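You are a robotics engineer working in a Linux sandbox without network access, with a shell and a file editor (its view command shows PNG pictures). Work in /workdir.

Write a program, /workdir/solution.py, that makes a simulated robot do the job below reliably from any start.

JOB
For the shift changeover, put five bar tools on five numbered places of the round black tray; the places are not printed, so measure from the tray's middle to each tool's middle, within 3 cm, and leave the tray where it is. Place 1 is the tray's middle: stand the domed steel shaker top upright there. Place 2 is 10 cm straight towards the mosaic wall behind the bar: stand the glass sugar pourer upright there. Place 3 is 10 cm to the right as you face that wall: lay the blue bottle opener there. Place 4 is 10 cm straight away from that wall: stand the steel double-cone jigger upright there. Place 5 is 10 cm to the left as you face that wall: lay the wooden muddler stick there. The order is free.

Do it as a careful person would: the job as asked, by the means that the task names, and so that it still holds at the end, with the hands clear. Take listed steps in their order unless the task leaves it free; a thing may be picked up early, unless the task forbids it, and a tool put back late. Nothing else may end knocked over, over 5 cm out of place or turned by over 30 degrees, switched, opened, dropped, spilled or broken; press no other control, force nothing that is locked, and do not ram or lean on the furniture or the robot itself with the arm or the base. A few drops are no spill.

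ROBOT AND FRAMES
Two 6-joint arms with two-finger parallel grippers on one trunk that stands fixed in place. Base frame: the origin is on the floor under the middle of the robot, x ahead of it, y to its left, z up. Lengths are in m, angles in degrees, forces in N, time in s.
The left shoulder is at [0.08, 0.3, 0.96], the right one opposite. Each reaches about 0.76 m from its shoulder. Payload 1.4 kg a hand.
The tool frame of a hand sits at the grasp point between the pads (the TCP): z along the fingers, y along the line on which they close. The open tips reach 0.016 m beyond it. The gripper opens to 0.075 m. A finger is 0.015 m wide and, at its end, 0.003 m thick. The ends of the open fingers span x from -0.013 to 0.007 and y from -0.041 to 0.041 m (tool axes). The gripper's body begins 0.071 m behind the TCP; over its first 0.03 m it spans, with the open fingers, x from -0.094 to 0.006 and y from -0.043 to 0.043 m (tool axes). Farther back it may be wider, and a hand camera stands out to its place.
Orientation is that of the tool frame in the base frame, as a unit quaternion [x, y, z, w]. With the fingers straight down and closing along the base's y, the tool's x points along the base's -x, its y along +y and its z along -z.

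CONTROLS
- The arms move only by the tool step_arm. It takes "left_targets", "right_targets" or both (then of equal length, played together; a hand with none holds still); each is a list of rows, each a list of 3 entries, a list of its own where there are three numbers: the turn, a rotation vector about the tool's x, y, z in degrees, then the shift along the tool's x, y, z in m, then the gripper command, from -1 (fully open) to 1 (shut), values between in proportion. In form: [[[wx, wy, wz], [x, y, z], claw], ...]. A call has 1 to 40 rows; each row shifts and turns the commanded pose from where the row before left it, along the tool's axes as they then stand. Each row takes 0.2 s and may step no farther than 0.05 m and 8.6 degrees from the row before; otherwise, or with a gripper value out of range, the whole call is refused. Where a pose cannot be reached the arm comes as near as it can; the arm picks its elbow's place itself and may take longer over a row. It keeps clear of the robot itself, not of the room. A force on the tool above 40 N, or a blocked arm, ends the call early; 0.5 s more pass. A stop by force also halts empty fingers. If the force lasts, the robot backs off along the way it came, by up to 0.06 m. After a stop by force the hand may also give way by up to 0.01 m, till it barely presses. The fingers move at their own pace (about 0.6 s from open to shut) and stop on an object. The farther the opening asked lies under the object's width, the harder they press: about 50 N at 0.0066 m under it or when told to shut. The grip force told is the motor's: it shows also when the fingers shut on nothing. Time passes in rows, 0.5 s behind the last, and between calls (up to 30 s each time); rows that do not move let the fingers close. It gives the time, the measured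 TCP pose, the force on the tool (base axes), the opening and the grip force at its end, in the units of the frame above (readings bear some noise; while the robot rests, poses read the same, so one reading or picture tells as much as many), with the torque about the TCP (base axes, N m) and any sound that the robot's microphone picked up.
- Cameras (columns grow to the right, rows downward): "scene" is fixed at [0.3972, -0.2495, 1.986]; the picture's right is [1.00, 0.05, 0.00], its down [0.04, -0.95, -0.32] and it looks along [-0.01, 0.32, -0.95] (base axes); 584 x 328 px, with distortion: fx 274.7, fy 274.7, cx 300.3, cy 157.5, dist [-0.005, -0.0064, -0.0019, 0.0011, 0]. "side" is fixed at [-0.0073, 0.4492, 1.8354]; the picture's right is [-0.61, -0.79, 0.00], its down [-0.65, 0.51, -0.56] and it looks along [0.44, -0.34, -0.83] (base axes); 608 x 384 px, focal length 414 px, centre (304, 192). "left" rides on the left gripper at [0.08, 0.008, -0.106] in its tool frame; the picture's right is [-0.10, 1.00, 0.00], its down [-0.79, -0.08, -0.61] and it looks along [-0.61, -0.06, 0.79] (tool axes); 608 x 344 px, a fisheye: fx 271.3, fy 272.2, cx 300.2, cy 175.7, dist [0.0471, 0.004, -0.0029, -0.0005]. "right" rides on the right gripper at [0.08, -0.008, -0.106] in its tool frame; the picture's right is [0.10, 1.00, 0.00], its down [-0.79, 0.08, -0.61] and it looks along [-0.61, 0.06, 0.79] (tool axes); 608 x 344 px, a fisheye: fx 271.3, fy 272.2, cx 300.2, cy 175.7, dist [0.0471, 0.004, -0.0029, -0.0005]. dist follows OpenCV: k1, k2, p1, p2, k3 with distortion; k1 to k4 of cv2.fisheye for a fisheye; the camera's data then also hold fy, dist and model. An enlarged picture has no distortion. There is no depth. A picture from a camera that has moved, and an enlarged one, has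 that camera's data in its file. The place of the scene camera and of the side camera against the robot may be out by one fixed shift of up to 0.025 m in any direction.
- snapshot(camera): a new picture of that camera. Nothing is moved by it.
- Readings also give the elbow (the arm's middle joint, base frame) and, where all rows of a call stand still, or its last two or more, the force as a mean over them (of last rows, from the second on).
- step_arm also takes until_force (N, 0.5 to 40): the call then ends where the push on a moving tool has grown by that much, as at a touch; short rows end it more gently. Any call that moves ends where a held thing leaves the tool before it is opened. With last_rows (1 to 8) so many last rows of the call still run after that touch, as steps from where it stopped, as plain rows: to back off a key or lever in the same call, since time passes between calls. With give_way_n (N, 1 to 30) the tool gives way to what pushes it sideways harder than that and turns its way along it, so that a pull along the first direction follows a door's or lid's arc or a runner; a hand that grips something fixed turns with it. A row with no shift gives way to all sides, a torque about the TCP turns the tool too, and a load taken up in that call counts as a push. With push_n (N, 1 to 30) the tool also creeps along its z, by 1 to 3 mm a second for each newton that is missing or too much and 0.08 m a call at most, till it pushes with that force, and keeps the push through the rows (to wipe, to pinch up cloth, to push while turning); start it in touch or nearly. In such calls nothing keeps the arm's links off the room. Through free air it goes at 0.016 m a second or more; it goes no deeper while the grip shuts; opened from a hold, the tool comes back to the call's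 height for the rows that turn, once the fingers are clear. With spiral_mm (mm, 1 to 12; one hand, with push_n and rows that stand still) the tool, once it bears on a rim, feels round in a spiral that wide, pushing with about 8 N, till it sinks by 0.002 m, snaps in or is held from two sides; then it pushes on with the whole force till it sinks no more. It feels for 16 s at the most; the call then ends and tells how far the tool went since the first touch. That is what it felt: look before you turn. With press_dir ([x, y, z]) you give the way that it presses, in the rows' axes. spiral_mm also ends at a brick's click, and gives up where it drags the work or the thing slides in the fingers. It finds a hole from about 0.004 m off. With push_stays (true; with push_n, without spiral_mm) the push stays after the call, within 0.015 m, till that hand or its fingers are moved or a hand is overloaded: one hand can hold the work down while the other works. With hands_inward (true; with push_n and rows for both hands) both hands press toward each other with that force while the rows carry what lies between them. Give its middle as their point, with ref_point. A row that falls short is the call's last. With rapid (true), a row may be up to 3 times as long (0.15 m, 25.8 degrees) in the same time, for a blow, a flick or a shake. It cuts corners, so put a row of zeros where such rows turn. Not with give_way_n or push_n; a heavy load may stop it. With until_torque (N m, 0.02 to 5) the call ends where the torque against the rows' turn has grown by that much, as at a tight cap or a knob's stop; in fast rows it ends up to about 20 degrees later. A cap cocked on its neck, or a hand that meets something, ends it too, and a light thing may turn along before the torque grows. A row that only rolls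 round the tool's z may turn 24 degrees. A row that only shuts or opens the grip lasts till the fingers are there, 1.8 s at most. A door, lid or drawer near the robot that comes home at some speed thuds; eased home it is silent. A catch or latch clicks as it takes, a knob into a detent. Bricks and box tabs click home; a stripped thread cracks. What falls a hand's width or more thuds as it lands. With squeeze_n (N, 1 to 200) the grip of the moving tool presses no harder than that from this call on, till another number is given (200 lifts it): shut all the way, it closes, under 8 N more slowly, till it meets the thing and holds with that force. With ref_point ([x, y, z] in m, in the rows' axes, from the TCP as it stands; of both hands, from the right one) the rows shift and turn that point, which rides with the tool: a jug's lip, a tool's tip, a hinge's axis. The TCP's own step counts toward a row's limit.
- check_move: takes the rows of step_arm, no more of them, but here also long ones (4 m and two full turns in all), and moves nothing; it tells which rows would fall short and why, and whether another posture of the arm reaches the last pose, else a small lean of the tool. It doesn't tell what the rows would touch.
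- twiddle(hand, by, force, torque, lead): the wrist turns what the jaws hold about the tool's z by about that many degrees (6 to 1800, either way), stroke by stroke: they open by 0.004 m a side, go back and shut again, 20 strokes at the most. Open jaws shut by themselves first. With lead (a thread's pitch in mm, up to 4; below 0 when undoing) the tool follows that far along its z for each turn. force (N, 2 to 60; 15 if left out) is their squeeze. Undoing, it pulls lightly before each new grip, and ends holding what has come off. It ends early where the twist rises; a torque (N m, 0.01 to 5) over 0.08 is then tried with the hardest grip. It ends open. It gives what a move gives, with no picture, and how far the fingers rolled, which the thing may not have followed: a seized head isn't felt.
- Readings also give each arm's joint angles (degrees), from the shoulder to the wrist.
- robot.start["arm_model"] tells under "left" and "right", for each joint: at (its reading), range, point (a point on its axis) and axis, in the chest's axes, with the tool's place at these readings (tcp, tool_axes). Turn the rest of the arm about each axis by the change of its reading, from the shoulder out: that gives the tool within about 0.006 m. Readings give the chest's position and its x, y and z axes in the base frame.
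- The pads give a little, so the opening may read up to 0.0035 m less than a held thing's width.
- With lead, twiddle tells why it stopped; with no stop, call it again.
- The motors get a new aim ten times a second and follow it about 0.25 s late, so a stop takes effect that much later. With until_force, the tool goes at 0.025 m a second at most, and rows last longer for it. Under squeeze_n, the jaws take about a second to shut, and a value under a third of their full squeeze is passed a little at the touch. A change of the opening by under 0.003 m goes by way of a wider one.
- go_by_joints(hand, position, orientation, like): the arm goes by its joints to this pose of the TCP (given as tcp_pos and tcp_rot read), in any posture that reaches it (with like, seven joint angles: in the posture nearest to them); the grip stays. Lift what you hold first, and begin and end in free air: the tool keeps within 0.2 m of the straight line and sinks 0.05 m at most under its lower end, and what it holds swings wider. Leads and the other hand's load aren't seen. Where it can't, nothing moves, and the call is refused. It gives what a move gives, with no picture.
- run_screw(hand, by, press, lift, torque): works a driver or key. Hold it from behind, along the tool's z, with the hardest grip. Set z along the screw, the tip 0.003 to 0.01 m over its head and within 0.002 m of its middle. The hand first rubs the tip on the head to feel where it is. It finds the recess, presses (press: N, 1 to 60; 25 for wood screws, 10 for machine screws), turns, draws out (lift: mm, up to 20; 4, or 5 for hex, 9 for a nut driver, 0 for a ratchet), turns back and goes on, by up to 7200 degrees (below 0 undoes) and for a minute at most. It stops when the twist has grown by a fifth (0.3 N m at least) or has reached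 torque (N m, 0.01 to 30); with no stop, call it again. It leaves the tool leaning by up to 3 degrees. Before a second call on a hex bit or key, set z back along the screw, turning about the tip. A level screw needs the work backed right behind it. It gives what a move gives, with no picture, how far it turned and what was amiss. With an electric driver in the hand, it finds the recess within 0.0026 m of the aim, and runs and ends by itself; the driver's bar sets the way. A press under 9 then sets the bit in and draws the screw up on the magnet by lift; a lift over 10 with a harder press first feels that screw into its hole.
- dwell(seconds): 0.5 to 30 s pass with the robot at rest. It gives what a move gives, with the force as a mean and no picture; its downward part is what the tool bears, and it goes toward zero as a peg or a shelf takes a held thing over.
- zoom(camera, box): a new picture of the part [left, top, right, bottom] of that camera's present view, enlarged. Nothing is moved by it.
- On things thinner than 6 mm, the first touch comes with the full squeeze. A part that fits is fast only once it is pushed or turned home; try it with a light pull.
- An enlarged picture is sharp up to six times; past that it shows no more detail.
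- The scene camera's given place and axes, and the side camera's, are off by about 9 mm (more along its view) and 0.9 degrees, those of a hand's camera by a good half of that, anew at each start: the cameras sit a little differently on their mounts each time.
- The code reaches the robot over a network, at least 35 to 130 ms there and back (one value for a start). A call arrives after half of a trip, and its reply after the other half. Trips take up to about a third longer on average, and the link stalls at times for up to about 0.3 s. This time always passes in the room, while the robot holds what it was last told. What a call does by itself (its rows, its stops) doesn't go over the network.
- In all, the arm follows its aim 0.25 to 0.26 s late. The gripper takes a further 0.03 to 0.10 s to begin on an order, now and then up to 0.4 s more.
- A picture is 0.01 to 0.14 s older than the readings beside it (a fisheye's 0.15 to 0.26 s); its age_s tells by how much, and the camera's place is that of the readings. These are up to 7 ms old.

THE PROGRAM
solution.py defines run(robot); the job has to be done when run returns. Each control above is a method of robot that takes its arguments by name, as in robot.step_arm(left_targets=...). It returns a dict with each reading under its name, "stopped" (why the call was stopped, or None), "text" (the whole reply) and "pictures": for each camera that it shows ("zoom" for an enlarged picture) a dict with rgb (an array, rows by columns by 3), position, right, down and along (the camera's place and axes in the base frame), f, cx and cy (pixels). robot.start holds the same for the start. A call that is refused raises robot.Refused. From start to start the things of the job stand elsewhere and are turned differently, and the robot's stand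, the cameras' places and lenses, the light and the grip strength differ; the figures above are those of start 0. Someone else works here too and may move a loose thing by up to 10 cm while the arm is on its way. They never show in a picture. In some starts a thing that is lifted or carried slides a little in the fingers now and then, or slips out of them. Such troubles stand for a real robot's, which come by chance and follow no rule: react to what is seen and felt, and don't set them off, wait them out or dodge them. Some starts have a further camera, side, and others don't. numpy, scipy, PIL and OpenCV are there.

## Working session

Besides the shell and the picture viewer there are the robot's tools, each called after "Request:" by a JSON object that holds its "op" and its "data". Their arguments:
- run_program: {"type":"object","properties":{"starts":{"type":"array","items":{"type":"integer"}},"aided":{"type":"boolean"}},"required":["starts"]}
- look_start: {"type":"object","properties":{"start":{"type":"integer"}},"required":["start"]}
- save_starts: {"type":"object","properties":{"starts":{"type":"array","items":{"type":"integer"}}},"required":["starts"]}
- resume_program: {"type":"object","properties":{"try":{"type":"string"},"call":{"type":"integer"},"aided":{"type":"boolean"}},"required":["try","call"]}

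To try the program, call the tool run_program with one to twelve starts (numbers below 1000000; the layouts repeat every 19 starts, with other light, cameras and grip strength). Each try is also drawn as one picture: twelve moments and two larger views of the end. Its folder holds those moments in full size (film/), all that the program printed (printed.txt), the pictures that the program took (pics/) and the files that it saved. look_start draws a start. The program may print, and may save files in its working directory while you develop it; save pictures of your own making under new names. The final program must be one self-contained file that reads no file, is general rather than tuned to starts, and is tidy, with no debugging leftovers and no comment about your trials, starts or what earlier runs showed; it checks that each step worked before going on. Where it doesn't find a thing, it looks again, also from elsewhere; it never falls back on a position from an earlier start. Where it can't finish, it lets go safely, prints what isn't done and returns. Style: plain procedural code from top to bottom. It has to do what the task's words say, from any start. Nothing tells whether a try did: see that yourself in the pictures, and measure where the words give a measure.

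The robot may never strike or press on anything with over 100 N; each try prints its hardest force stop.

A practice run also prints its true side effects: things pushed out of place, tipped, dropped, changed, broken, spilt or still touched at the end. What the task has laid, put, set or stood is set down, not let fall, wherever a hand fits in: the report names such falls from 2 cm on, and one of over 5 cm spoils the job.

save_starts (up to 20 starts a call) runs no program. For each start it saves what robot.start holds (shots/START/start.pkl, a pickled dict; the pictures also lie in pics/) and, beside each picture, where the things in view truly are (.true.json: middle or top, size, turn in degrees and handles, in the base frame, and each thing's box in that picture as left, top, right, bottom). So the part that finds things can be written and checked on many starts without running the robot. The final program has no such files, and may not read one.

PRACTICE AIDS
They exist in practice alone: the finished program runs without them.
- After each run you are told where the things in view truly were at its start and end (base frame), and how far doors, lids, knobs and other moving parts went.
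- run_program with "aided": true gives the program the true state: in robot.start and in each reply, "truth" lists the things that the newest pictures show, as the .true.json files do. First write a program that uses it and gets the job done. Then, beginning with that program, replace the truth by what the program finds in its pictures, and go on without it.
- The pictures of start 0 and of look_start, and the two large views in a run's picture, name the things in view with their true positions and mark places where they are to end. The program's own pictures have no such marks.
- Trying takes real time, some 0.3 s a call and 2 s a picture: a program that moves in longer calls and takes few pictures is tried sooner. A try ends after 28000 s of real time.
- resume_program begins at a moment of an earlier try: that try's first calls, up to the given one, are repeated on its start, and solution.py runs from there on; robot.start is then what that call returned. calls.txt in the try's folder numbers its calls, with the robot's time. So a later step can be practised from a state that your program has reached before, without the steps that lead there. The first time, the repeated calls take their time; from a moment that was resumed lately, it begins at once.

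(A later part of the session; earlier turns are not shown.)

```bash
cd /workdir/src; wc -l *.py; cat a_head.py b_vision.py
```

```text
   96 a_head.py
  256 b_vision.py
    7 build.py
  220 c_find.py
  333 d_plan.py
  348 e_move.py
 1260 total
"""Lays five bar tools on their places of the round tray.

The scene camera finds the things by their outlines, the hand cameras calibrate it and
guide each grasp, and a small planner picks hand, grasp, order and way for each tool.
Lengths are in metres, angles in radians unless a name or a row of step_arm says degrees.
"""
import itertools

import cv2
import numpy as np
from scipy.spatial.transform import Rotation

UP = np.array([0.0, 0.0, 1.0])
WALLWARD = np.array([1.0, 0.0, 0.0])
LEFTWARD = np.cross(UP, WALLWARD)

# ---------------------------------------------------------------- the job and its things

TRAY, SHAKER, POURER, OPENER, JIGGER, MUDDLER = (
    "tray", "shaker top", "sugar pourer", "bottle opener", "jigger", "muddler")
PLACES = {SHAKER: 0.0 * WALLWARD, POURER: 0.1 * WALLWARD, OPENER: -0.1 * LEFTWARD,
          JIGGER: -0.1 * WALLWARD, MUDDLER: 0.1 * LEFTWARD}
STANDING = (POURER, SHAKER, JIGGER)
LYING = (MUDDLER, OPENER)

COUNTER = 0.9
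COUNTER_AREA = ((0.30, 0.90), (-0.62, 0.80))
TRAY_FLOOR, TRAY_TOP = COUNTER + 0.004, COUNTER + 0.024
TRAY_INSIDE, TRAY_OUTSIDE = 0.1605, 0.175

# Each thing as a turned profile: distance along its axis from its middle, radius,
# and whether that circle shows as a line even where it is no silhouette.
PROFILES = {name: np.array(rows) for name, rows in {
    TRAY: [(-0.012, 0.163, 0), (0.011, 0.175, 1)],
    JIGGER: [(-0.044, 0.0188, 0), (-0.009, 0.0088, 1), (0.044, 0.0212, 1)],
    SHAKER: [(-0.0465, 0.037, 0), (-0.0385, 0.039, 0), (-0.0315, 0.042, 0), (-0.0185, 0.039, 0),
             (-0.0095, 0.036, 0), (0.0065, 0.025, 0), (0.0115, 0.0215, 1), (0.043, 0.0222, 1),
             (0.0465, 0.009, 0)],
    POURER: [(-0.0675, 0.034, 0), (0.033, 0.034, 0), (0.048, 0.028, 0), (0.06, 0.027, 0), (0.0675, 0.009, 0)],
    MUDDLER: [(-0.1025, 0.008, 0), (-0.095, 0.0115, 0), (-0.022, 0.009, 0), (0.02, 0.009, 0),
              (0.063, 0.01, 0), (0.095, 0.0138, 0), (0.1025, 0.0132, 0)],
    OPENER: [(-0.07, 0.005, 0), (-0.059, 0.01, 0), (-0.034, 0.011, 0), (0.018, 0.0073, 0)],
}.items()}
# The pourer's glass hardly shows: what is seen of it is the sugar and, above a gap, the cap.
OUTLINES = {**PROFILES, POURER: np.array([(-0.0675, 0.0277, 0), (0.0189, 0.0277, 1), (0.019, 0.0, 0), (0.0484, 0.0, 0),
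                                          (0.0485, 0.0267, 1), (0.06, 0.026, 0), (0.0675, 0.009, 0)])}
# Half of the opener's flat ring: along the axis, across it.
OPENER_RING = np.array([(0.028, 0.008), (0.036, 0.02), (0.064, 0.02), (0.07, 0.013), (0.07, 0.0)])

# ---------------------------------------------------------------- the robot

SIDES = {"left": 1.0, "right": -1.0}
# Edges of one open finger as the hand's camera sees them, in the tool frame.
FINGER_EDGES = np.array([(7.7, 60.5, -55.0), (7.5, 56.4, -43.7), (7.1, 43.8, -12.3), (7.2, 39.8, 10.8),
                         (7.3, 37.6, 15.2), (-4.2, 37.6, 14.6), (-14.0, 37.6, 5.2), (-25.7, 37.8, -10.8),
                         (-39.7, 37.9, -31.4)]) / 1000
FINGERS = "fingers"

SHOULDER_AXIS, SHOULDER_OUT = np.array([0.06, 0.3, 0.96]), 0.02
UPPER_ARM, FOREARM, FOREARM_BEND, WRIST = 0.264, 0.2522, np.radians(13.76), 0.0739
WRIST_IN_TOOL = np.array([-0.044, 0.0, -0.1666])
JOINT_LOW = np.radians([-148, -88, 24, -88, -88, -118])
JOINT_HIGH = np.radians([148, 118, 175, 88, 88, 118])
JOINT_STIFFNESS = np.array([80, 77, 135, 14, 14, 14])
# How far the joints are likely to be from their readings; in the home posture that does not shift the tool.
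LIKELY_JOINT_OFFSETS = np.radians([0.4, 0.45, 0.3, 2.3, 1.3, 2.2])
HOME = np.radians([0, 5, 87.5, 87.5, 0, 0])
MOST_TRIM = np.radians([1.5, 2, 2.5, 5, 3, 3])
PARKED = np.radians([85, -10, 85, 68, 0, 0])
FULL_OPENING = 0.075

# Balls (x, y, z, radius in the tool frame) that cover one shut finger, and the rest of the hand.
FINGER_BALLS = np.array([(2, 2, 12, 4), (-5, 2, 10, 4), (2, 3, 2, 5), (-12, 2, 0, 4), (1, 4, -12, 6), (-20, 3, -11, 5),
                         (-1, 7, -26, 8), (-15, 6, -25, 7), (-32, 4, -26, 6), (-4, 11, -42, 11), (-24, 9, -42, 10),
                         (-46, 7, -42, 9), (-5, 13, -58, 12), (-32, 12, -58, 12), (-60, 10, -58, 12)]) / 1000
HAND_BALLS = np.array([(x, y, -86, 19) for x in (-10, -44, -78) for y in (-36, -12, 12, 36)]
                      + [(-44, 0, -120, 42), (-44, 0, -165, 45), (10, 0, -122, 13), (35, 0, -122, 13),
                         (58, 0, -122, 13), (84, 8, -118, 17), (84, -8, -118, 17)]) / 1000

# ---------------------------------------------------------------- how the things are handled

# Where along its axis each thing is gripped, from its middle, and how far the fingers open round it.
GRIP_AT = {POURER: 0.052, SHAKER: 0.027, JIGGER: 0.028, MUDDLER: 0.0, OPENER: -0.026}
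OPENING = {POURER: 0.075, SHAKER: 0.075, JIGGER: 0.07, MUDDLER: 0.046, OPENER: 0.046}
# Ways to come at a lying tool: degrees askew (the closing fingers turn it), opening and cost.
ROD_APPROACHES = np.array([(0, 0.052, 0), (0, 0.038, 1), (0, 0.03, 4), (-15, 0.056, 1), (15, 0.056, 1),
                           (-30, 0.064, 4), (30, 0.064, 4), (-42, 0.075, 8), (42, 0.075, 8)])
STAND_OFF, LIFT = 0.07, 0.02
COST_OF_SETTING_ASIDE, COST_OF_TOUCHING, COST_OF_FAILING = 8.0, 70.0, 1000.0
WEIGHT = {POURER: 5.5, SHAKER: 1.0, JIGGER: 0.8, MUDDLER: 0.8, OPENER: 0.8}
# The least and the greatest opening at which the shut fingers hold the thing.
HELD_WIDTH = {POURER: (0.045, 0.071), SHAKER: (0.035, 0.055), JIGGER: (0.022, 0.048), MUDDLER: (0.012, 0.03),
              OPENER: (0.011, 0.03)}
FOUND_SCORE, SEEN_SCORE = 0.55, 0.3
GOOD_ENOUGH, ALLOWED = 0.019, 0.03
MOST_MOVES, MOST_MISSES = 22, 6


# ---------------------------------------------------------------- geometry

def turn(vector):
    return Rotation.from_rotvec(vector.reshape(-1, 3)).as_matrix().reshape(vector.shape + (3,))


def unit(v):
    return v / (np.linalg.norm(v, axis=-1, keepdims=True) + 1e-12)


def level(yaw):
    return np.stack([np.cos(yaw), np.sin(yaw), 0.0 * yaw], -1)


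def yaw_of(v):
    return np.arctan2(v[..., 1], v[..., 0])


def apart(a, b):
    """Distance as seen from above."""
    return np.linalg.norm((a - b)[..., :2], axis=-1)


def polyline(corners, gap):
    """Points and tangents along straight pieces."""
    points, tangents = [], []
    for a, b in zip(corners, corners[1:]):
        count = max(1, int(np.linalg.norm(b - a) / gap))
        points.append(a + (np.arange(count)[:, None] + 0.5) / count * (b - a))
        tangents.append(np.tile(unit(b - a), (count, 1)))
    return np.vstack(points), np.vstack(tangents)


def circle(centre, radius, gap):
    """Points and tangents of a level circle."""
    angles = np.linspace(0, 2 * np.pi, max(8, int(2 * np.pi * radius / gap)), endpoint=False)
    return centre + radius * level(angles), level(angles + np.pi / 2)


def ends_of(name):
    """Where a thing begins and ends along its axis."""
    return PROFILES[name][0, 0], -PROFILES[name][0, 0]


def radius_of(name):
    return OPENER_RING[:, 1].max() if name == OPENER else PROFILES[name][:, 1].max()


def gap_to(name, thing, spots):
    """Roughly how far spots lie from a thing, as seen from above."""
    along = np.clip(((spots - thing["middle"]) * (1, 1, 0)) @ thing["axis"], *ends_of(name))
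    return apart(spots, thing["middle"] + along[..., None] * thing["axis"]) - radius_of(name)


def resting(name, spot, axis, floor):
    """The thing as it rests on a floor above the given spot, standing or lying."""
    profile = PROFILES[name]
    height = -profile[0, 0] if axis[2] > 0.5 else profile[:, 1].max()
    return {"middle": np.array([spot[0], spot[1], floor + height]), "axis": axis}


def floor_at(spot, things, name):
    on_tray = name != TRAY and TRAY in things and apart(spot, things[TRAY]["middle"]) < TRAY_INSIDE
    return TRAY_FLOOR if on_tray else COUNTER


# ---------------------------------------------------------------- pictures

def project(picture, points):
    offset = points - picture["position"]
    x, y, z = offset @ picture["right"], offset @ picture["down"], offset @ picture["along"]
    if picture.get("model") == "fisheye":
        r = np.hypot(x, y) + 1e-9
        angle = np.arctan2(r, z)
        scale = angle * np.polyval([*picture["dist"][::-1], 1.0], angle ** 2) / r
    else:
        scale = 1.0 / np.maximum(z, 1e-3)
    return np.stack([picture["cx"] + picture["f"] * x * scale,
                     picture["cy"] + picture.get("fy", picture["f"]) * y * scale], -1)


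def moved_camera(picture, pivot, rotation, shift):
    turned = {key: rotation @ picture[key] for key in ("right", "down", "along")}
    return {**picture, **turned, "position": pivot + rotation @ (picture["position"] - pivot) + shift}


def in_frame(picture, origin, axes):
    """The picture with its camera given in another frame."""
    return moved_camera(picture, origin, axes.T, -origin)


def features(rgb):
    """Layers of a picture: edge direction and clearness, texture, sharp gradients and colour."""
    colour = cv2.GaussianBlur(np.log(rgb.astype(np.float32) + 12), (0, 0), 0.9)
    gx, gy = cv2.Scharr(colour, -1, 1, 0) / 32, cv2.Scharr(colour, -1, 0, 1) / 32
    sharp = np.dstack([(gx * gx - gy * gy).mean(2), 2 * (gx * gy).mean(2), (gx * gx + gy * gy).mean(2)])
    pooled = cv2.GaussianBlur(sharp, (0, 0), 1.0)
    grain = np.median(pooled[..., 2]) + 1e-6
    return {"edges": pooled[..., :2] / (pooled[..., 2:] + 3 * grain), "sharp": sharp / grain,
            "texture": np.sqrt(pooled[..., 2]), "colour": colour,
            "seen": np.pad(np.ones(np.subtract(rgb.shape[:2], 4), np.float32), 2)}


def joined(tiles):
    """One picture with features from enlarged parts of the same camera's view."""
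    f = tiles[0]["f"]
    corners = np.array([(np.array([(0, 0), tile["rgb"].shape[1::-1]]) - (tile["cx"], tile["cy"])) * f / tile["f"]
                        for tile in tiles]).reshape(-1, 2)
    centre, size = -corners.min(0), np.ptp(corners, axis=0).astype(int)
    whole = {}
    for tile in tiles:
        k = f / tile["f"]
        warp = np.array([[k, 0, centre[0] - k * tile["cx"]], [0, k, centre[1] - k * tile["cy"]]])
        layers = {key: cv2.warpAffine(layer, warp, size) for key, layer in features(tile["rgb"]).items()}
        for key, layer in layers.items():
            whole.setdefault(key, layer)[layers["seen"] > 0.99] = layer[layers["seen"] > 0.99]
    return {**tiles[0], **whole, "cx": centre[0], "cy": centre[1]}


def sample(layer, pixels):
    flat = pixels.reshape(-1, pixels.shape[-2], 2).astype(np.float32)
    return cv2.remap(layer, flat, None, cv2.INTER_LINEAR).reshape(pixels.shape[:-1] + layer.shape[2:])


# ---------------------------------------------------------------- outlines

def turned_outline(profile, far, high, gap):
    """Visible lines of a turned body about z, seen from the point (far, 0, high)."""
    s, r, marked = profile.T
    sides = unit(np.column_stack([np.diff(s), -np.diff(r)]))
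    faces = np.vstack([(0, -1), sides, (0, 1)])
    lines = []
    for i in np.flatnonzero(r):
        points, tangents = circle(s[i] * UP, r[i], gap)
        below, above = [out * (far * points[:, 0] / r[i] - r[i]) + up * (high - s[i]) > 0 for out, up in faces[i:i + 2]]
        shown = below | above if marked[i] else below != above
        lines.append((points[shown], tangents[shown]))
    for i, (out, up) in enumerate(sides):
        grazing = (r[i] - up * (high - s[i]) / out) / far
        if abs(grazing) < 1 and r[i] * r[i + 1]:
            for angle in (np.arccos(grazing), -np.arccos(grazing)):
                lines.append(polyline([r[j] * level(angle) + s[j] * UP for j in (i, i + 1)], gap))
    points, tangents = map(np.vstack, zip(*lines))
    rays = points[:, None] + unit((far, 0, high) - points)[:, None] * np.linspace(0.004, 0.12, 20)[:, None]
    hidden = (np.hypot(rays[..., 0], rays[..., 1]) < np.interp(rays[..., 2], s, r, 0, 0) - 0.0007).any(1)
    return points[~hidden], tangents[~hidden]


def outline(name, thing, eye):
    """Points and tangents of the lines that a thing shows to an eye."""
    middle, axis = thing["middle"], thing["axis"]
    gap = 0.01 if name == TRAY else 0.003
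    if name == FINGERS:
        lines = [polyline(FINGER_EDGES * (1, side, 1) + middle, 0.002) for side in (1, -1)]
    else:
        high = (eye - middle) @ axis
        across = eye - middle - high * axis
        frame = np.array([unit(across), np.cross(axis, unit(across)), axis])
        points, tangents = turned_outline(OUTLINES[name], np.linalg.norm(across) + 1e-6, high, gap)
        lines = [(middle + points @ frame, tangents @ frame)]
    if name == TRAY:
        points, tangents = circle(middle - 0.007 * UP, TRAY_INSIDE, gap)
        shown = ((eye - points) * np.cross(tangents, UP)).sum(1) < 0.5 * high
        lines += [(points[shown], tangents[shown]), circle(middle + 0.0115 * UP, TRAY_OUTSIDE - 0.005, gap)]
    if name == OPENER:
        lines += [polyline(middle + OPENER_RING @ [axis, side * np.cross(UP, axis)], gap) for side in (1, -1)]
    return tuple(map(np.vstack, zip(*lines)))


def normals_at(picture, points, tangents):
    along = unit(project(picture, points + 1e-4 * tangents) - project(picture, points))
    return np.stack([-along[..., 1], along[..., 0]], -1)


def along_normals(layer, pixels, normals):
    """How strongly an edge layer points along the normals at these pixels."""
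    values = sample(layer, pixels)
    nx, ny = normals[..., 0], normals[..., 1]
    return values[..., 0] * (nx * nx - ny * ny) + values[..., 1] * 2 * nx * ny


def agreement(picture, points, tangents, shifts=np.zeros((1, 3))):
    """For each shift of the lines, from -1 to 1: how well the picture's edges follow them."""
    pixels = project(picture, points + shifts[:, None])
    seen = sample(picture["seen"], pixels)
    match = along_normals(picture["edges"], pixels, normals_at(picture, points, tangents))
    return (match * seen).sum(1) / np.maximum(seen.sum(1), 0.45 * len(points))


def fit_score(picture, name, thing):
    return agreement(picture, *outline(name, thing, picture["position"]))[0]


def square(reach, step):
    ticks = np.arange(-reach, reach + step / 2, step)
    return np.stack(np.meshgrid(ticks, ticks, [0.0], indexing="ij"), -1).reshape(-1, 3)


def best_shift(picture, name, thing, shifts):
    """The best score among shifted copies of a thing, and that copy."""
    scores = agreement(picture, *outline(name, thing, picture["position"]), shifts)
    return scores.max(), {**thing, "middle": thing["middle"] + shifts[scores.argmax()]}


def edge_pull(picture, name, thing, blur):
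    """For each outline point: pixels to the edges near it, their weight, and pixels per metre of its motion."""
    points, tangents = outline(name, thing, picture["position"])
    pixels, normals = project(picture, points), normals_at(picture, points, tangents)
    offsets = np.linspace(-2.5 * blur, 2.5 * blur, 21)
    probes = pixels[:, None] + offsets[:, None] * normals[:, None]
    strength = np.maximum(along_normals(picture["sharp"], probes, normals[:, None]), 0)
    strength = strength / (strength.max(1, keepdims=True) + 6) * sample(picture["seen"], probes)
    strength = strength ** 2 * np.exp(-0.5 * (offsets / blur) ** 2)
    pull = strength @ offsets / (strength.sum(1) + 1e-9)
    gain = np.stack([((project(picture, points + 1e-4 * axis) - pixels) * normals).sum(1) for axis in np.eye(3)], 1)
    return points, pull, strength.max(1), gain / 1e-4


def corrected(view, fixes):
    """A view with the corrections of its camera applied; its levers turn each into a turn and a shift."""
    twist = sum((levers @ fixes[key] for key, levers in view["levers"].items()), np.zeros(6))
    return moved_camera(view, view["pivot"], turn(twist[:3]), twist[3:])


def adjust(views, things, fixes, spreads, blurs):
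    """Moves things and camera corrections, in place, until the outlines lie on the pictures' edges.

    spreads names what may move, with how far it is likely to: the six numbers of a camera
    correction, or a thing's three shifts and its turn about the vertical.
    """
    ends = np.cumsum([len(spread) for spread in spreads.values()])
    slots = {key: slice(end - len(spreads[key]), end) for key, end in zip(spreads, ends)}
    stiffness = np.concatenate(list(spreads.values())) ** -2.0
    moved = np.concatenate([fixes.get(key, np.zeros(4)) for key in spreads])
    for blur in np.repeat(blurs, 3):
        normal, slope = np.diag(stiffness), -stiffness * moved
        for view, (name, thing) in itertools.product(views, things.items()):
            points, pull, weight, gain = edge_pull(corrected(view, fixes), name, thing, blur)
            rows = np.zeros((len(points), len(moved)))
            for key in view["levers"].keys() & slots:
                rows[:, slots[key]] = -np.hstack([np.cross(points - view["pivot"], gain), gain]) @ view["levers"][key]
            if name in slots:
                rows[:, slots[name]] = np.column_stack([gain, np.cross(points - thing["middle"], gain)[:, 2]])
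            weighted = rows.T * weight / (2 * blur) ** 2
            normal += weighted @ rows
            slope += weighted @ pull
        step = np.linalg.solve(normal, slope)
        moved += step
        for key, slot in slots.items():
            if key in things:
                things[key] = {"middle": things[key]["middle"] + step[slot][:3],
                               "axis": turn(step[slot][3] * UP) @ things[key]["axis"]}
            else:
                fixes[key] = fixes[key] + step[slot]
```

```bash
cd /workdir/src; cat c_find.py
```

```text
# ---------------------------------------------------------------- finding the things

def softened(picture, blur):
    return {**picture, "edges": cv2.GaussianBlur(picture["edges"], (0, 0), blur)}


def score_map(picture, name, area, step, things):
    """The outline score of a standing thing at each spot of an area, and those spots."""
    cell = square(12 * step, step)
    xs, ys = [np.arange(low + 12 * step, high + 12 * step, 25 * step) for low, high in area]
    scores, spots = [], []
    for x, y in itertools.product(xs, ys):
        thing = resting(name, (x, y), UP, floor_at(np.array([x, y, 0]), things, name))
        scores.append(agreement(picture, *outline(name, thing, picture["position"]), cell))
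        spots.append(thing["middle"] + cell)
    return [np.reshape(values, (len(xs), len(ys), 25, 25, -1)).swapaxes(1, 2).reshape(25 * len(xs), 25 * len(ys), -1)
            for values in (scores, spots)]


def peaks(scores, spots, count):
    scores, spots = scores.ravel().copy(), spots.reshape(-1, 3)
    for _ in range(count):
        best = spots[scores.argmax()]
        yield best
        scores[apart(spots, best) < 0.02] = -1


def find_tray(picture, area):
    scores, spots = score_map(softened(picture, 1.5), TRAY, area, 0.003, {})
    tray = {"middle": next(peaks(scores, spots, 1)), "axis": UP}
    return best_shift(picture, TRAY, tray, square(0.004, 0.001))


def rod_colour(picture, name):
    """From 0 to 1: how well each pixel has the colour of the rod."""
    red, green, blue = np.moveaxis(picture["colour"], -1, 0)
    if name == MUDDLER:
        margin = np.minimum(red - green - 0.15, red - blue - 0.3)
    else:
        margin = np.minimum(green - red - 0.08, blue - green)
    return np.clip(margin / 0.06, 0, 1) * picture["seen"]


def rod_candidates(picture, name, area):
    """Places and directions in which a bar of the rod's colour and size lies."""
    step = 0.003
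    ticks = [np.arange(low - 40 * step, high + 40 * step, step) for low, high in area]
    spots = np.stack(np.meshgrid(*ticks, [COUNTER + 0.016], indexing="ij"), -1)[:, :, 0]
    colour = sample(rod_colour(picture, name), project(picture, spots))
    first, last = PROFILES[name][[0, -1], 0]
    offsets = square(40 * step, step).reshape(81, 81, 3)
    yaws = np.radians(np.arange(0, 180, 6))
    responses = []
    for yaw in yaws:
        inside = abs(offsets @ level(yaw)) < (last - first) / 2
        across = abs(offsets @ level(yaw + np.pi / 2))
        bar, beside = inside & (across < 0.007), inside & (across > 0.016) & (across < 0.026)
        responses.append(cv2.filter2D(colour, -1, bar / bar.sum() - beside / beside.sum())[40:-40, 40:-40])
    response, best_yaw, spots = np.max(responses, 0), yaws[np.argmax(responses, 0)], spots[40:-40, 40:-40]
    for _ in range(3):
        at = np.unravel_index(response.argmax(), response.shape)
        yield response[at], spots[at], best_yaw[at]
        response[apart(spots, spots[at]) < 0.08] = -1


def find_rod(picture, name, area, things):
    """The best place for the muddler or the opener, with a score."""
    first, last = PROFILES[name][[0, -1], 0]
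    found = []
    for colour, spot, yaw in rod_candidates(picture, name, area):
        for axis in level(yaw + np.radians([-6, -3, 0, 3, 6, 174, 177, 180, 183, 186])):
            thing = resting(name, spot - axis * (first + last) / 2, axis, floor_at(spot, things, name))
            score, thing = best_shift(picture, name, thing, square(0.014, 0.002))
            found.append((0.6 * score + 0.4 * colour, thing))
    return max(found, key=lambda entry: entry[0])


def steel_cues(picture, name, thing):
    """What tells the steel things apart: their top ring, and the sparkle on it and inside it."""
    height, radius = OUTLINES[name][OUTLINES[name][:, 1] > 0.015][-1, :2]
    top = thing["middle"] + height * UP
    ring, tangents = circle(top, radius, 0.0015)
    inside = project(picture, top + (ring - top) * np.resize([0.2, 0.4, 0.6, 0.75], len(ring))[:, None])
    return (agreement(picture, ring, tangents)[0],
            np.median(sample(picture["texture"], project(picture, ring))),
            sample(picture["texture"], inside).mean(), sample(picture["colour"], inside)[:, 1].mean())


def steel_score(picture, name, thing):
    ring, rim, sparkle, brightness = steel_cues(picture, name, thing)
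    score = 0.6 * fit_score(picture, name, thing) + 0.4 * ring + 2 * min(rim, 0.12) - 0.3 * max(0, brightness - 4.5)
    return score - 2 * max(0, sparkle - 0.08) if name == JIGGER else score + 4 * min(sparkle - 0.1, 0)


def steel_candidates(picture, name, area, things):
    scores, spots = score_map(picture, name, area, 0.002, things)
    for other in set(things) - {TRAY, name}:
        scores[gap_to(other, things[other], spots) < 0.8 * PROFILES[name][0, 1]] = -1
    for middle in peaks(scores, spots, 10):
        yield best_shift(picture, name, {"middle": middle, "axis": UP}, square(0.002, 0.001))[1]


def find_steel(picture, name, area, things):
    """The best place for a standing thing that keeps clear of the things found so far, with a score."""
    return max(((steel_score(picture, name, thing), thing) for thing in steel_candidates(picture, name, area, things)),
               key=lambda entry: entry[0])


def find(picture, name, area, things):
    if name == TRAY:
        return find_tray(picture, area)
    return (find_rod if name in LYING else find_steel)(picture, name, area, things)


def find_all(picture, expected):
    """The things in a picture: first where they are expected, then farther off, then anywhere."""
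    things = {}
    for reach in (0.024, 0.149, None):
        for name in (TRAY, *LYING, *STANDING):
            if name not in things and (reach is None or name in expected):
                area = COUNTER_AREA if reach is None else np.add.outer(expected[name]["middle"][:2], (-reach, reach))
                score, thing = find(picture, name, area, things)
                if score > FOUND_SCORE:
                    things[name] = resting(name, thing["middle"], thing["axis"], floor_at(thing["middle"], things, name))
    return things


def find_in_views(views, name, things):
    """The thing where two of the hands' views agree on it, or None."""
    found = sorted((find(view, name, COUNTER_AREA, things) for view in views), key=lambda entry: -entry[0])
    for (_, thing), (score, second) in itertools.combinations(found, 2):
        if score > FOUND_SCORE and apart(thing["middle"], second["middle"]) < 0.02:
            return resting(name, thing["middle"], thing["axis"], floor_at(thing["middle"], things, name))
    return None


def find_close_up(view, name, thing):
    """The thing in a hand's view, with a score; near where it is expected, its height is measured too."""
    shifts = np.vstack([square(0.1, 0.002)] + [square(0.026, 0.002) + z * UP for z in (-0.008, -0.004, 0.004, 0.008)])
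    doubt = 0.06 * np.log1p(((shifts / (0.018, 0.018, 0.009)) ** 2).sum(1)).clip(0, 1.5)
    options = []
    for yaw in np.radians([-8, -4, 0, 4, 8] if name in LYING else [0]):
        turned = {**thing, "axis": turn(yaw * UP) @ thing["axis"]}
        scores = agreement(view, *outline(name, turned, view["position"]), shifts) - doubt
        options.append((scores.max(), {**turned, "middle": thing["middle"] + shifts[scores.argmax()]}))
    found = {name: max(options, key=lambda option: option[0])[1]}
    adjust([view], found, {}, {name: np.array([0.004, 0.004, 0.002, 0.05])}, (2.5, 1.5))
    return fit_score(view, name, found[name]), found[name]


# ---------------------------------------------------------------- calibrating the cameras

def find_fingers(views):
    """How far the open fingers lie from where the hand's camera expects them, from views in the tool frame."""
    still = {**views[0], **{key: np.mean([view[key] for view in views], 0) for key in ("edges", "sharp")}}
    shifts = np.vstack([square(0.016, 0.002) + z * UP for z in np.arange(-0.016, 0.017, 0.002)])
    found = {FINGERS: best_shift(still, FINGERS, {"middle": np.zeros(3), "axis": UP}, shifts)[1]}
    adjust([still], found, {}, {FINGERS: np.array([0.01, 0.01, 0.01, 1e-6])}, (2, 1.5))
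    return found[FINGERS]["middle"]


def in_the_room(view, fingers, pose):
    """A view from the tool frame, placed by the fingers and the hand's pose; hand and lens rim count as not seen."""
    view = {**view, "position": view["position"] - fingers}
    mask = cv2.circle(np.ones(view["seen"].shape, np.uint8), (int(view["cx"]), int(view["cy"])), 300, 0, -1)
    for side in (1, -1):
        finger = FINGER_EDGES - (0, (FULL_OPENING - view["opening"]) / 2, 0)
        body = [(0.007, 0.0, -0.06), (0.007, 0.0, -0.11), (0.007, 0.07, -0.07)]
        corners = project(view, np.vstack([finger, body]) * (1, side, 1))
        cv2.fillPoly(mask, [corners.round().astype(np.int32)], 1)
    seen = view["seen"] * (1 - cv2.dilate(mask, np.ones((9, 9), np.uint8)))
    return {**moved_camera(view, np.zeros(3), pose[1], pose[0]), "seen": seen, "pivot": pose[0]}


def rough_fix(hand, views, things, random):
    """A random search for one arm's correction, and a shift of all things, that bring the outlines near the edges."""
    lines = [[np.vstack(part)[::2] for part in zip(*[outline(name, thing, view["position"]) for name, thing in things.items()])]
             for view in views]
    spread = np.r_[1.3 * LIKELY_JOINT_OFFSETS, 0.016, 0.016, 0.016]
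    mean, covariance = np.zeros(9), np.diag(spread ** 2)
    for blur, count in zip([6] * 6 + [4] * 5 + [2.5] * 5 + [1.5] * 4, [2500] + [500] * 19):
        trials = random.multivariate_normal(mean, covariance, count)
        scores = -0.004 * ((trials / spread) ** 2).sum(1) / blur
        for view, (points, tangents) in zip(views, lines):
            twists = trials[:, :6] @ view["levers"][hand].T
            offsets = points - view["pivot"] + (trials[:, 6:] - twists[:, 3:])[:, None]
            pixels = project(view, view["pivot"] + offsets @ turn(twists[:, :3]))
            edges = cv2.GaussianBlur(view["edges"] * view["seen"][..., None], (0, 0), blur)
            scores += along_normals(edges, pixels, normals_at(view, points, tangents)).mean(1)
        best = trials[np.argsort(scores)[-50:]]
        mean, covariance = best.mean(0), 0.8 * np.cov(best.T) + 0.25 * covariance
    return mean[:6], mean[6:]


def calibrate(world, scene, hand_views, least_fit):
    """Sets the scene camera's correction, the joints' offsets and the things so that all pictures agree.

    Returns False and changes nothing unless the tray then fits the views of each hand so well.
    """
    things, fixes, spreads = dict(world["things"]), {"scene": np.zeros(6)}, {"scene": np.repeat([0.015, 0.017], 3)}
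    fingers, views = {}, {}
    for hand, taken in hand_views.items():
        fingers[hand] = find_fingers(taken)
        views[hand] = [{**in_the_room(view, fingers[hand], pose_for(hand, view["joints"])),
                        "levers": {hand: offset_levers(hand, view["joints"]), (hand, index): np.eye(6)}}
                       for index, view in enumerate(taken)]
        spreads[hand] = LIKELY_JOINT_OFFSETS
        fixes[hand], shift = rough_fix(hand, views[hand], things, world["random"])
        for index in range(len(taken)):
            spreads[hand, index], fixes[hand, index] = np.repeat([0.006, 0.002], 3), np.r_[0, 0, 0, -shift]
    for name in things:
        spreads[name] = np.array([0.1, 0.1, 1e-4, 0.2 if name in LYING else 1e-6])
    adjust([scene, *itertools.chain(*views.values())], things, fixes, spreads, (4, 3, 2, 1.5))
    for hand in views:
        if np.mean([fit_score(corrected(view, fixes), TRAY, things[TRAY]) for view in views[hand]]) < least_fit:
            return False
    world.update(things=things, fixes=fixes, fingers=fingers)
    return True
```

```bash
cd /workdir/src; cat e_move.py
```

```text
# ---------------------------------------------------------------- moving the arms
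# For each hand, world keeps the true pose it is meant to have ("aim"), the joint angles added to that against
# friction ("trim"), the weight it bears ("load"), and the joint angles and opening last asked ("command", "opening").

def read_pose(world, hand):
    reading = world["reading"]
    return np.array(reading[hand + "_tcp_pos"]), Rotation.from_quat(reading[hand + "_tcp_rot"]).as_matrix()


def read_joints(world, hand):
    return joints_for(hand, read_pose(world, hand))


def true_pose(world, hand):
    return true_pose_at(hand, read_joints(world, hand), world["fixes"][hand])


def stay(world, hand):
    """Makes the pose that the hand has its aim, with nothing added."""
    world["aim"][hand], world["trim"][hand], world["load"][hand] = true_pose(world, hand), np.zeros(6), 0.0


def take_over(world, hand):
    """Goes on from where the hand is, as the robot does after a stop."""
    world["command"][hand] = read_joints(world, hand)
    stay(world, hand)


def play(robot, world, hand, rows):
    """Runs rows of turn and shift; returns whether all of them ran."""
    claw = 1 - 2 * world["opening"][hand] / FULL_OPENING
    try:
        world["reading"] = robot.step_arm(**{hand + "_targets": [[row[:3], row[3:], claw] for row in rows.tolist()]})
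        if not world["reading"]["stopped"] and not any("out of reach" in key for key in world["reading"]):
            return True
    except robot.Refused as refusal:
        print("A move of the", hand, "hand was refused:", refusal)
    take_over(world, hand)
    return False


def rows_between(hand, joints):
    """The rows of step_arm that lead through these joint angles."""
    positions, axes = pose_for(hand, joints)
    turns = Rotation.from_matrix(axes[:-1].swapaxes(1, 2) @ axes[1:]).as_rotvec(degrees=True)
    return np.hstack([turns, np.einsum("ni,nij->nj", np.diff(positions, axis=0), axes[:-1])])


def command_for(world, hand, poses):
    """The joint angles to ask for, so that the soft arm takes these true poses."""
    joints = readings_at(hand, poses, world["fixes"][hand])
    rise = (pose_for(hand, joints[:, None] + 1e-5 * np.eye(6))[0] - pose_for(hand, joints)[0][:, None])[..., 2] / 1e-5
    sag = world["load"][hand] * rise / JOINT_STIFFNESS
    return np.clip(joints + world["trim"][hand] + sag, JOINT_LOW, JOINT_HIGH)


def follow(robot, world, hand, way, speed):
    """Takes the hand along a way at this speed, starting and ending gently; returns whether it got there."""
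    path = np.vstack([world["command"][hand], command_for(world, hand, along_way(hand, way, np.linspace(0, 1, 121)))])
    seconds = np.r_[0, np.cumsum(np.linalg.norm(rows_between(hand, path) * np.repeat([0.0055, 1], 3), axis=1))] / speed
    count = min(int(seconds[-1] / 0.2) + 3, 39)
    pace = np.r_[0, np.minimum(np.minimum(np.arange(count) + 1, np.arange(count, 0, -1)), 3), 0]
    times = np.cumsum(pace) / pace.sum() * seconds[-1]
    world["aim"][hand], world["command"][hand] = way[1], path[-1]
    return play(robot, world, hand, rows_between(hand, np.column_stack([np.interp(times, seconds, q) for q in path.T])))


def go_straight(robot, world, hand, pose, speed=0.06):
    return follow(robot, world, hand, direct_way(hand, world["aim"][hand], pose), speed)


def go_round(robot, world, hand, pose):
    """Takes the empty hand to a pose on a way that keeps clear of the things; returns whether it got there."""
    way, clear = find_way(world, hand, world["aim"][hand], pose, hand_balls(world["opening"][hand]), world["things"])
    return clear and follow(robot, world, hand, way, 0.17)


def add_trim(world, hand):
    missing = readings_at(hand, world["aim"][hand], world["fixes"][hand]) - read_joints(world, hand)
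    world["trim"][hand] = np.clip(world["trim"][hand] + missing, -MOST_TRIM, MOST_TRIM)


def settle(robot, world, hand, tolerance, tries):
    """Trims the command until the hand rests at its aim; returns False if the arm was stopped."""
    for _ in range(tries):
        if np.linalg.norm(world["aim"][hand][0] - true_pose(world, hand)[0]) < tolerance:
            break
        add_trim(world, hand)
        if not go_straight(robot, world, hand, world["aim"][hand]):
            return False
    return True


def set_opening(robot, world, hand, opening):
    world["opening"][hand] = opening
    play(robot, world, hand, np.zeros((1, 6)))


def park(robot, world, hand):
    """Takes the empty hand beside the robot, out of the scene camera's view of the counter."""
    joints = PARKED * (SIDES[hand], 1, 1, 1, 1, 1)
    world["trim"][hand] = np.zeros(6)
    pose = true_pose_at(hand, joints, world["fixes"][hand])
    for _ in range(3):
        way, _ = find_way(world, hand, world["aim"][hand], pose, hand_balls(world["opening"][hand]), world["things"])
        if follow(robot, world, hand, way, 0.17):
            position, axes = pose_for(hand, joints)
            try:
                world["reading"] = robot.go_by_joints(hand=hand, position=position.tolist(),
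                                                      orientation=Rotation.from_matrix(axes).as_quat().tolist())
            except robot.Refused:
                continue
            return


# ---------------------------------------------------------------- looking

def zoom_boxes(picture):
    """Parts of a fixed camera's view that cover the counter at about a millimetre to a pixel."""
    size = np.array(picture["rgb"].shape[1::-1])
    width, height = (size * picture["f"] / 1000).astype(int)
    spots = np.stack(np.meshgrid(*[np.arange(*ends, 0.02) for ends in COUNTER_AREA], [COUNTER + 0.05]), -1)
    pixels = project(picture, spots.reshape(-1, 3))
    pixels = pixels[((pixels > 0) & (pixels < size - 4)).all(1)]
    boxes = []
    while len(pixels):
        top = min(int(pixels[:, 1].min()), size[1] - height)
        in_row = pixels[:, 1] < top + height - 3
        for left in range(int(pixels[in_row, 0].min()), int(pixels[in_row, 0].max()) + 1, width - 4):
            left = min(left, size[0] - width)
            boxes.append([int(left), int(top), int(left + width), int(top + height)])
        pixels = pixels[~in_row]
    return boxes


def scene_view(robot):
    boxes = zoom_boxes(robot.start["pictures"]["scene"])
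    view = joined([robot.zoom(camera="scene", box=box)["pictures"]["zoom"] for box in boxes])
    return {**view, "pivot": view["position"], "levers": {"scene": np.eye(6)}}


def hand_view(robot, world, hand):
    """What the hand's camera sees, with the camera given in the tool frame."""
    picture, pose = robot.snapshot(camera=hand)["pictures"][hand], read_pose(world, hand)
    return {**in_frame(picture, *pose), **features(picture["rgb"]), "pivot": np.zeros(3), "levers": {},
            "joints": joints_for(hand, pose), "opening": world["reading"][hand + "_gripper_width"]}


def true_view(world, hand, view):
    return in_the_room(view, world["fingers"][hand], true_pose_at(hand, view["joints"], world["fixes"][hand]))


def overview_poses(hand, spot):
    """Poses high over the counter from which the hand's camera sees a spot and the things on its side."""
    side = SIDES[hand]
    bearing, far = yaw_of(spot - shoulder(hand)), apart(spot, shoulder(hand))
    for aside, out, height, tilt, roll in ((30, 0.33, 1.11, 25, 20), (0, far - 0.19, 1.11, 27, 0),
                                           (0, far - 0.22, 1.13, 33, -25)):
        yaw = bearing + side * np.radians(aside)
        position = shoulder(hand) * (1, 1, 0) + np.clip(out, 0.31, 0.40) * level(yaw) + height * UP
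        yield position, tool_axes(yaw, np.radians(tilt), side * np.radians(roll))


def overviews(robot, world, hand, spot):
    """Views of the counter from a hand, which is parked again afterwards."""
    world["opening"][hand] = FULL_OPENING
    views = [hand_view(robot, world, hand) for pose in overview_poses(hand, spot) if go_round(robot, world, hand, pose)]
    park(robot, world, hand)
    return views


def missing(things):
    return [name for name in (TRAY, *LYING, *STANDING) if name not in things]


def search_from_hands(robot, world):
    """Looks for the missing things with the hands' cameras, each time from somewhere else."""
    spot = np.r_[world["random"].uniform((0.5, -0.15), (0.6, 0.15)), COUNTER]
    views = [true_view(world, hand, view) for hand in SIDES for view in overviews(robot, world, hand, spot)]
    for name in missing(world["things"]):
        thing = find_in_views(views, name, world["things"])
        if thing is not None:
            world["things"][name] = thing


def survey(robot, world):
    """Finds the things anew with the scene camera, and what it misses with the hands'; returns its view."""
    expected = world["things"]
    for _ in range(2):
        scene = scene_view(robot)
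        things = world["things"] = find_all(corrected(scene, world["fixes"]), expected)
        if things:
            adjust([scene], things, world["fixes"], dict.fromkeys(things, np.array([0.004, 0.004, 1e-5, 0.05])), (2, 1.5))
        if missing(things):
            search_from_hands(robot, world)
        if not missing(things):
            break
    return scene


def get_bearings(robot, world):
    """Finds the things and calibrates the cameras and the hands on them; returns whether that worked."""
    for least_fit in (0.65, 0.55, 0.4):
        scene = survey(robot, world)
        if TRAY in world["things"]:
            hand_views = {hand: overviews(robot, world, hand, world["things"][TRAY]["middle"]) for hand in SIDES}
            if all(hand_views.values()) and calibrate(world, scene, hand_views, least_fit):
                for hand in SIDES:
                    stay(world, hand)
                return True
    return False


# ---------------------------------------------------------------- handling a tool

def carried_along(pose, name, before, after):
    """The pose that holds a thing at its new place as the given one did at its old."""
    yaw = yaw_of(after["axis"]) - yaw_of(before["axis"]) if name in LYING else 0.0
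    rotation = turn(yaw * UP)
    return after["middle"] + rotation @ (pose[0] - before["middle"]), rotation @ pose[1]


def holds(world, hand, name):
    least, greatest = HELD_WIDTH[name]
    return least < world["reading"][hand + "_gripper_width"] < greatest


def look_closely(robot, world, move):
    """Brings the hand before the tool; returns the grasp on it as it is seen from there, or None."""
    name, hand, thing = move["name"], move["hand"], world["things"][move["name"]]
    world["opening"][hand] = move["opening"]
    if not go_round(robot, world, hand, backed(move["pick"])):
        return None
    score, seen = find_close_up(true_view(world, hand, hand_view(robot, world, hand)), name, thing)
    if score < SEEN_SCORE or apart(seen["middle"], thing["middle"]) > 0.025:
        return None
    return carried_along(move["pick"], name, thing, seen)


def grip(robot, world, hand, name, pose):
    """Goes in to the grasp and shuts the fingers; returns whether they hold the tool."""
    for distance in (0.055, 0.025, 0.0):
        add_trim(world, hand)
        if not go_straight(robot, world, hand, backed(pose, distance)):
            return False
    if not settle(robot, world, hand, 0.0025, 2):
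        return False
    set_opening(robot, world, hand, 0.0)
    return holds(world, hand, name)


def carry(robot, world, hand, name, way):
    """Takes up the tool's weight, lifts it and takes it along the way; returns whether it got there in the hand."""
    world["trim"][hand], world["load"][hand] = np.zeros(6), 0.6 * WEIGHT[name]
    if go_straight(robot, world, hand, world["aim"][hand], 0.04):
        world["load"][hand] = WEIGHT[name]
        follow(robot, world, hand, way, 0.11)
    return holds(world, hand, name) and apart(true_pose(world, hand)[0], way[1][0]) < 0.025


def set_down(robot, world, hand, pose):
    """Lowers the tool, then takes its weight off the soft arm and presses lightly until the arm is held back."""
    add_trim(world, hand)
    go_straight(robot, world, hand, raised(pose, -0.003), 0.03)
    world["trim"][hand], world["load"][hand] = np.zeros(6), 0.0
    for depth in (0.012, 0.024, 0.036, 0.048):
        go_straight(robot, world, hand, raised(pose, -depth), 0.03)
        if true_pose(world, hand)[0][2] - (pose[0][2] - depth) > 0.009:
            break


def let_go(robot, world, hand, opening):
    """Takes the strain off the arm, opens the fingers and draws them back."""
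    stay(world, hand)
    go_straight(robot, world, hand, world["aim"][hand])
    set_opening(robot, world, hand, opening)
    go_straight(robot, world, hand, backed(world["aim"][hand]))


def transfer(robot, world, move):
    """Makes one move and leaves the hand empty; returns whether the tool was set down at its goal."""
    name, hand, things = move["name"], move["hand"], world["things"]
    pick = look_closely(robot, world, move)
    if pick is None:
        return False
    others = {other: things[other] for other in things.keys() - {name}}
    balls = np.vstack([hand_balls(HELD_WIDTH[name][1]), held_balls(name, move["goal"], move["place"])])
    way, clear = find_way(world, hand, raised(pick), raised(move["place"]), balls, others, keep_low=True)
    if not clear:
        return False
    arrived = False
    if grip(robot, world, hand, name, pick):
        arrived = carry(robot, world, hand, name, way)
        if arrived:
            set_down(robot, world, hand, move["place"])
            things[name] = move["goal"]
        elif holds(world, hand, name):
            back, _ = find_way(world, hand, world["aim"][hand], raised(pick), balls, others, keep_low=True)
            follow(robot, world, hand, back, 0.08)
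            set_down(robot, world, hand, pick)
        else:
            things[name] = put_at(name, true_pose(world, hand)[0], things)
    let_go(robot, world, hand, OPENING[name])
    return arrived


# ---------------------------------------------------------------- the job

def misplaced(things, tolerance):
    """The tools that were found and lie farther than this from their places."""
    return {name for name in PLACES.keys() & things.keys() if apart(things[name]["middle"], place_of(name, things)) > tolerance}


def report(things):
    for name in missing(things):
        print("Not done: the", name, "was not found.")
    if TRAY in things:
        for name in misplaced(things, ALLOWED):
            print("Not done: the", name, "is not on its place.")


def run(robot):
    world = {"reading": robot.start, "things": {}, "misses": {name: [] for name in PLACES},
             "fixes": dict.fromkeys(["scene", *SIDES], np.zeros(6)), "fingers": dict.fromkeys(SIDES, np.zeros(3)),
             "command": {}, "aim": {}, "trim": {}, "load": {}, "opening": dict.fromkeys(SIDES, FULL_OPENING),
             "random": np.random.default_rng(0)}
    for hand in SIDES:
        take_over(world, hand)
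        pose = world["aim"][hand]
        go_straight(robot, world, hand, raised(pose, max(0.0, COUNTER + 0.095 - pose[0][2])), 0.12)
        park(robot, world, hand)
    if not get_bearings(robot, world):
        print("Not done: the cameras could not be calibrated on the tray, so no tool was moved.")
        return
    for _ in range(MOST_MOVES):
        if TRAY not in world["things"]:
            break
        to_do = {name for name in misplaced(world["things"], GOOD_ENOUGH) if len(world["misses"][name]) < MOST_MISSES}
        move = next_move(world, world["things"], frozenset(to_do))
        if move is None:
            break
        if not transfer(robot, world, move):
            world["misses"][move["name"]].append(move["grip"])
        park(robot, world, move["hand"])
        survey(robot, world)
    report(world["things"])
```

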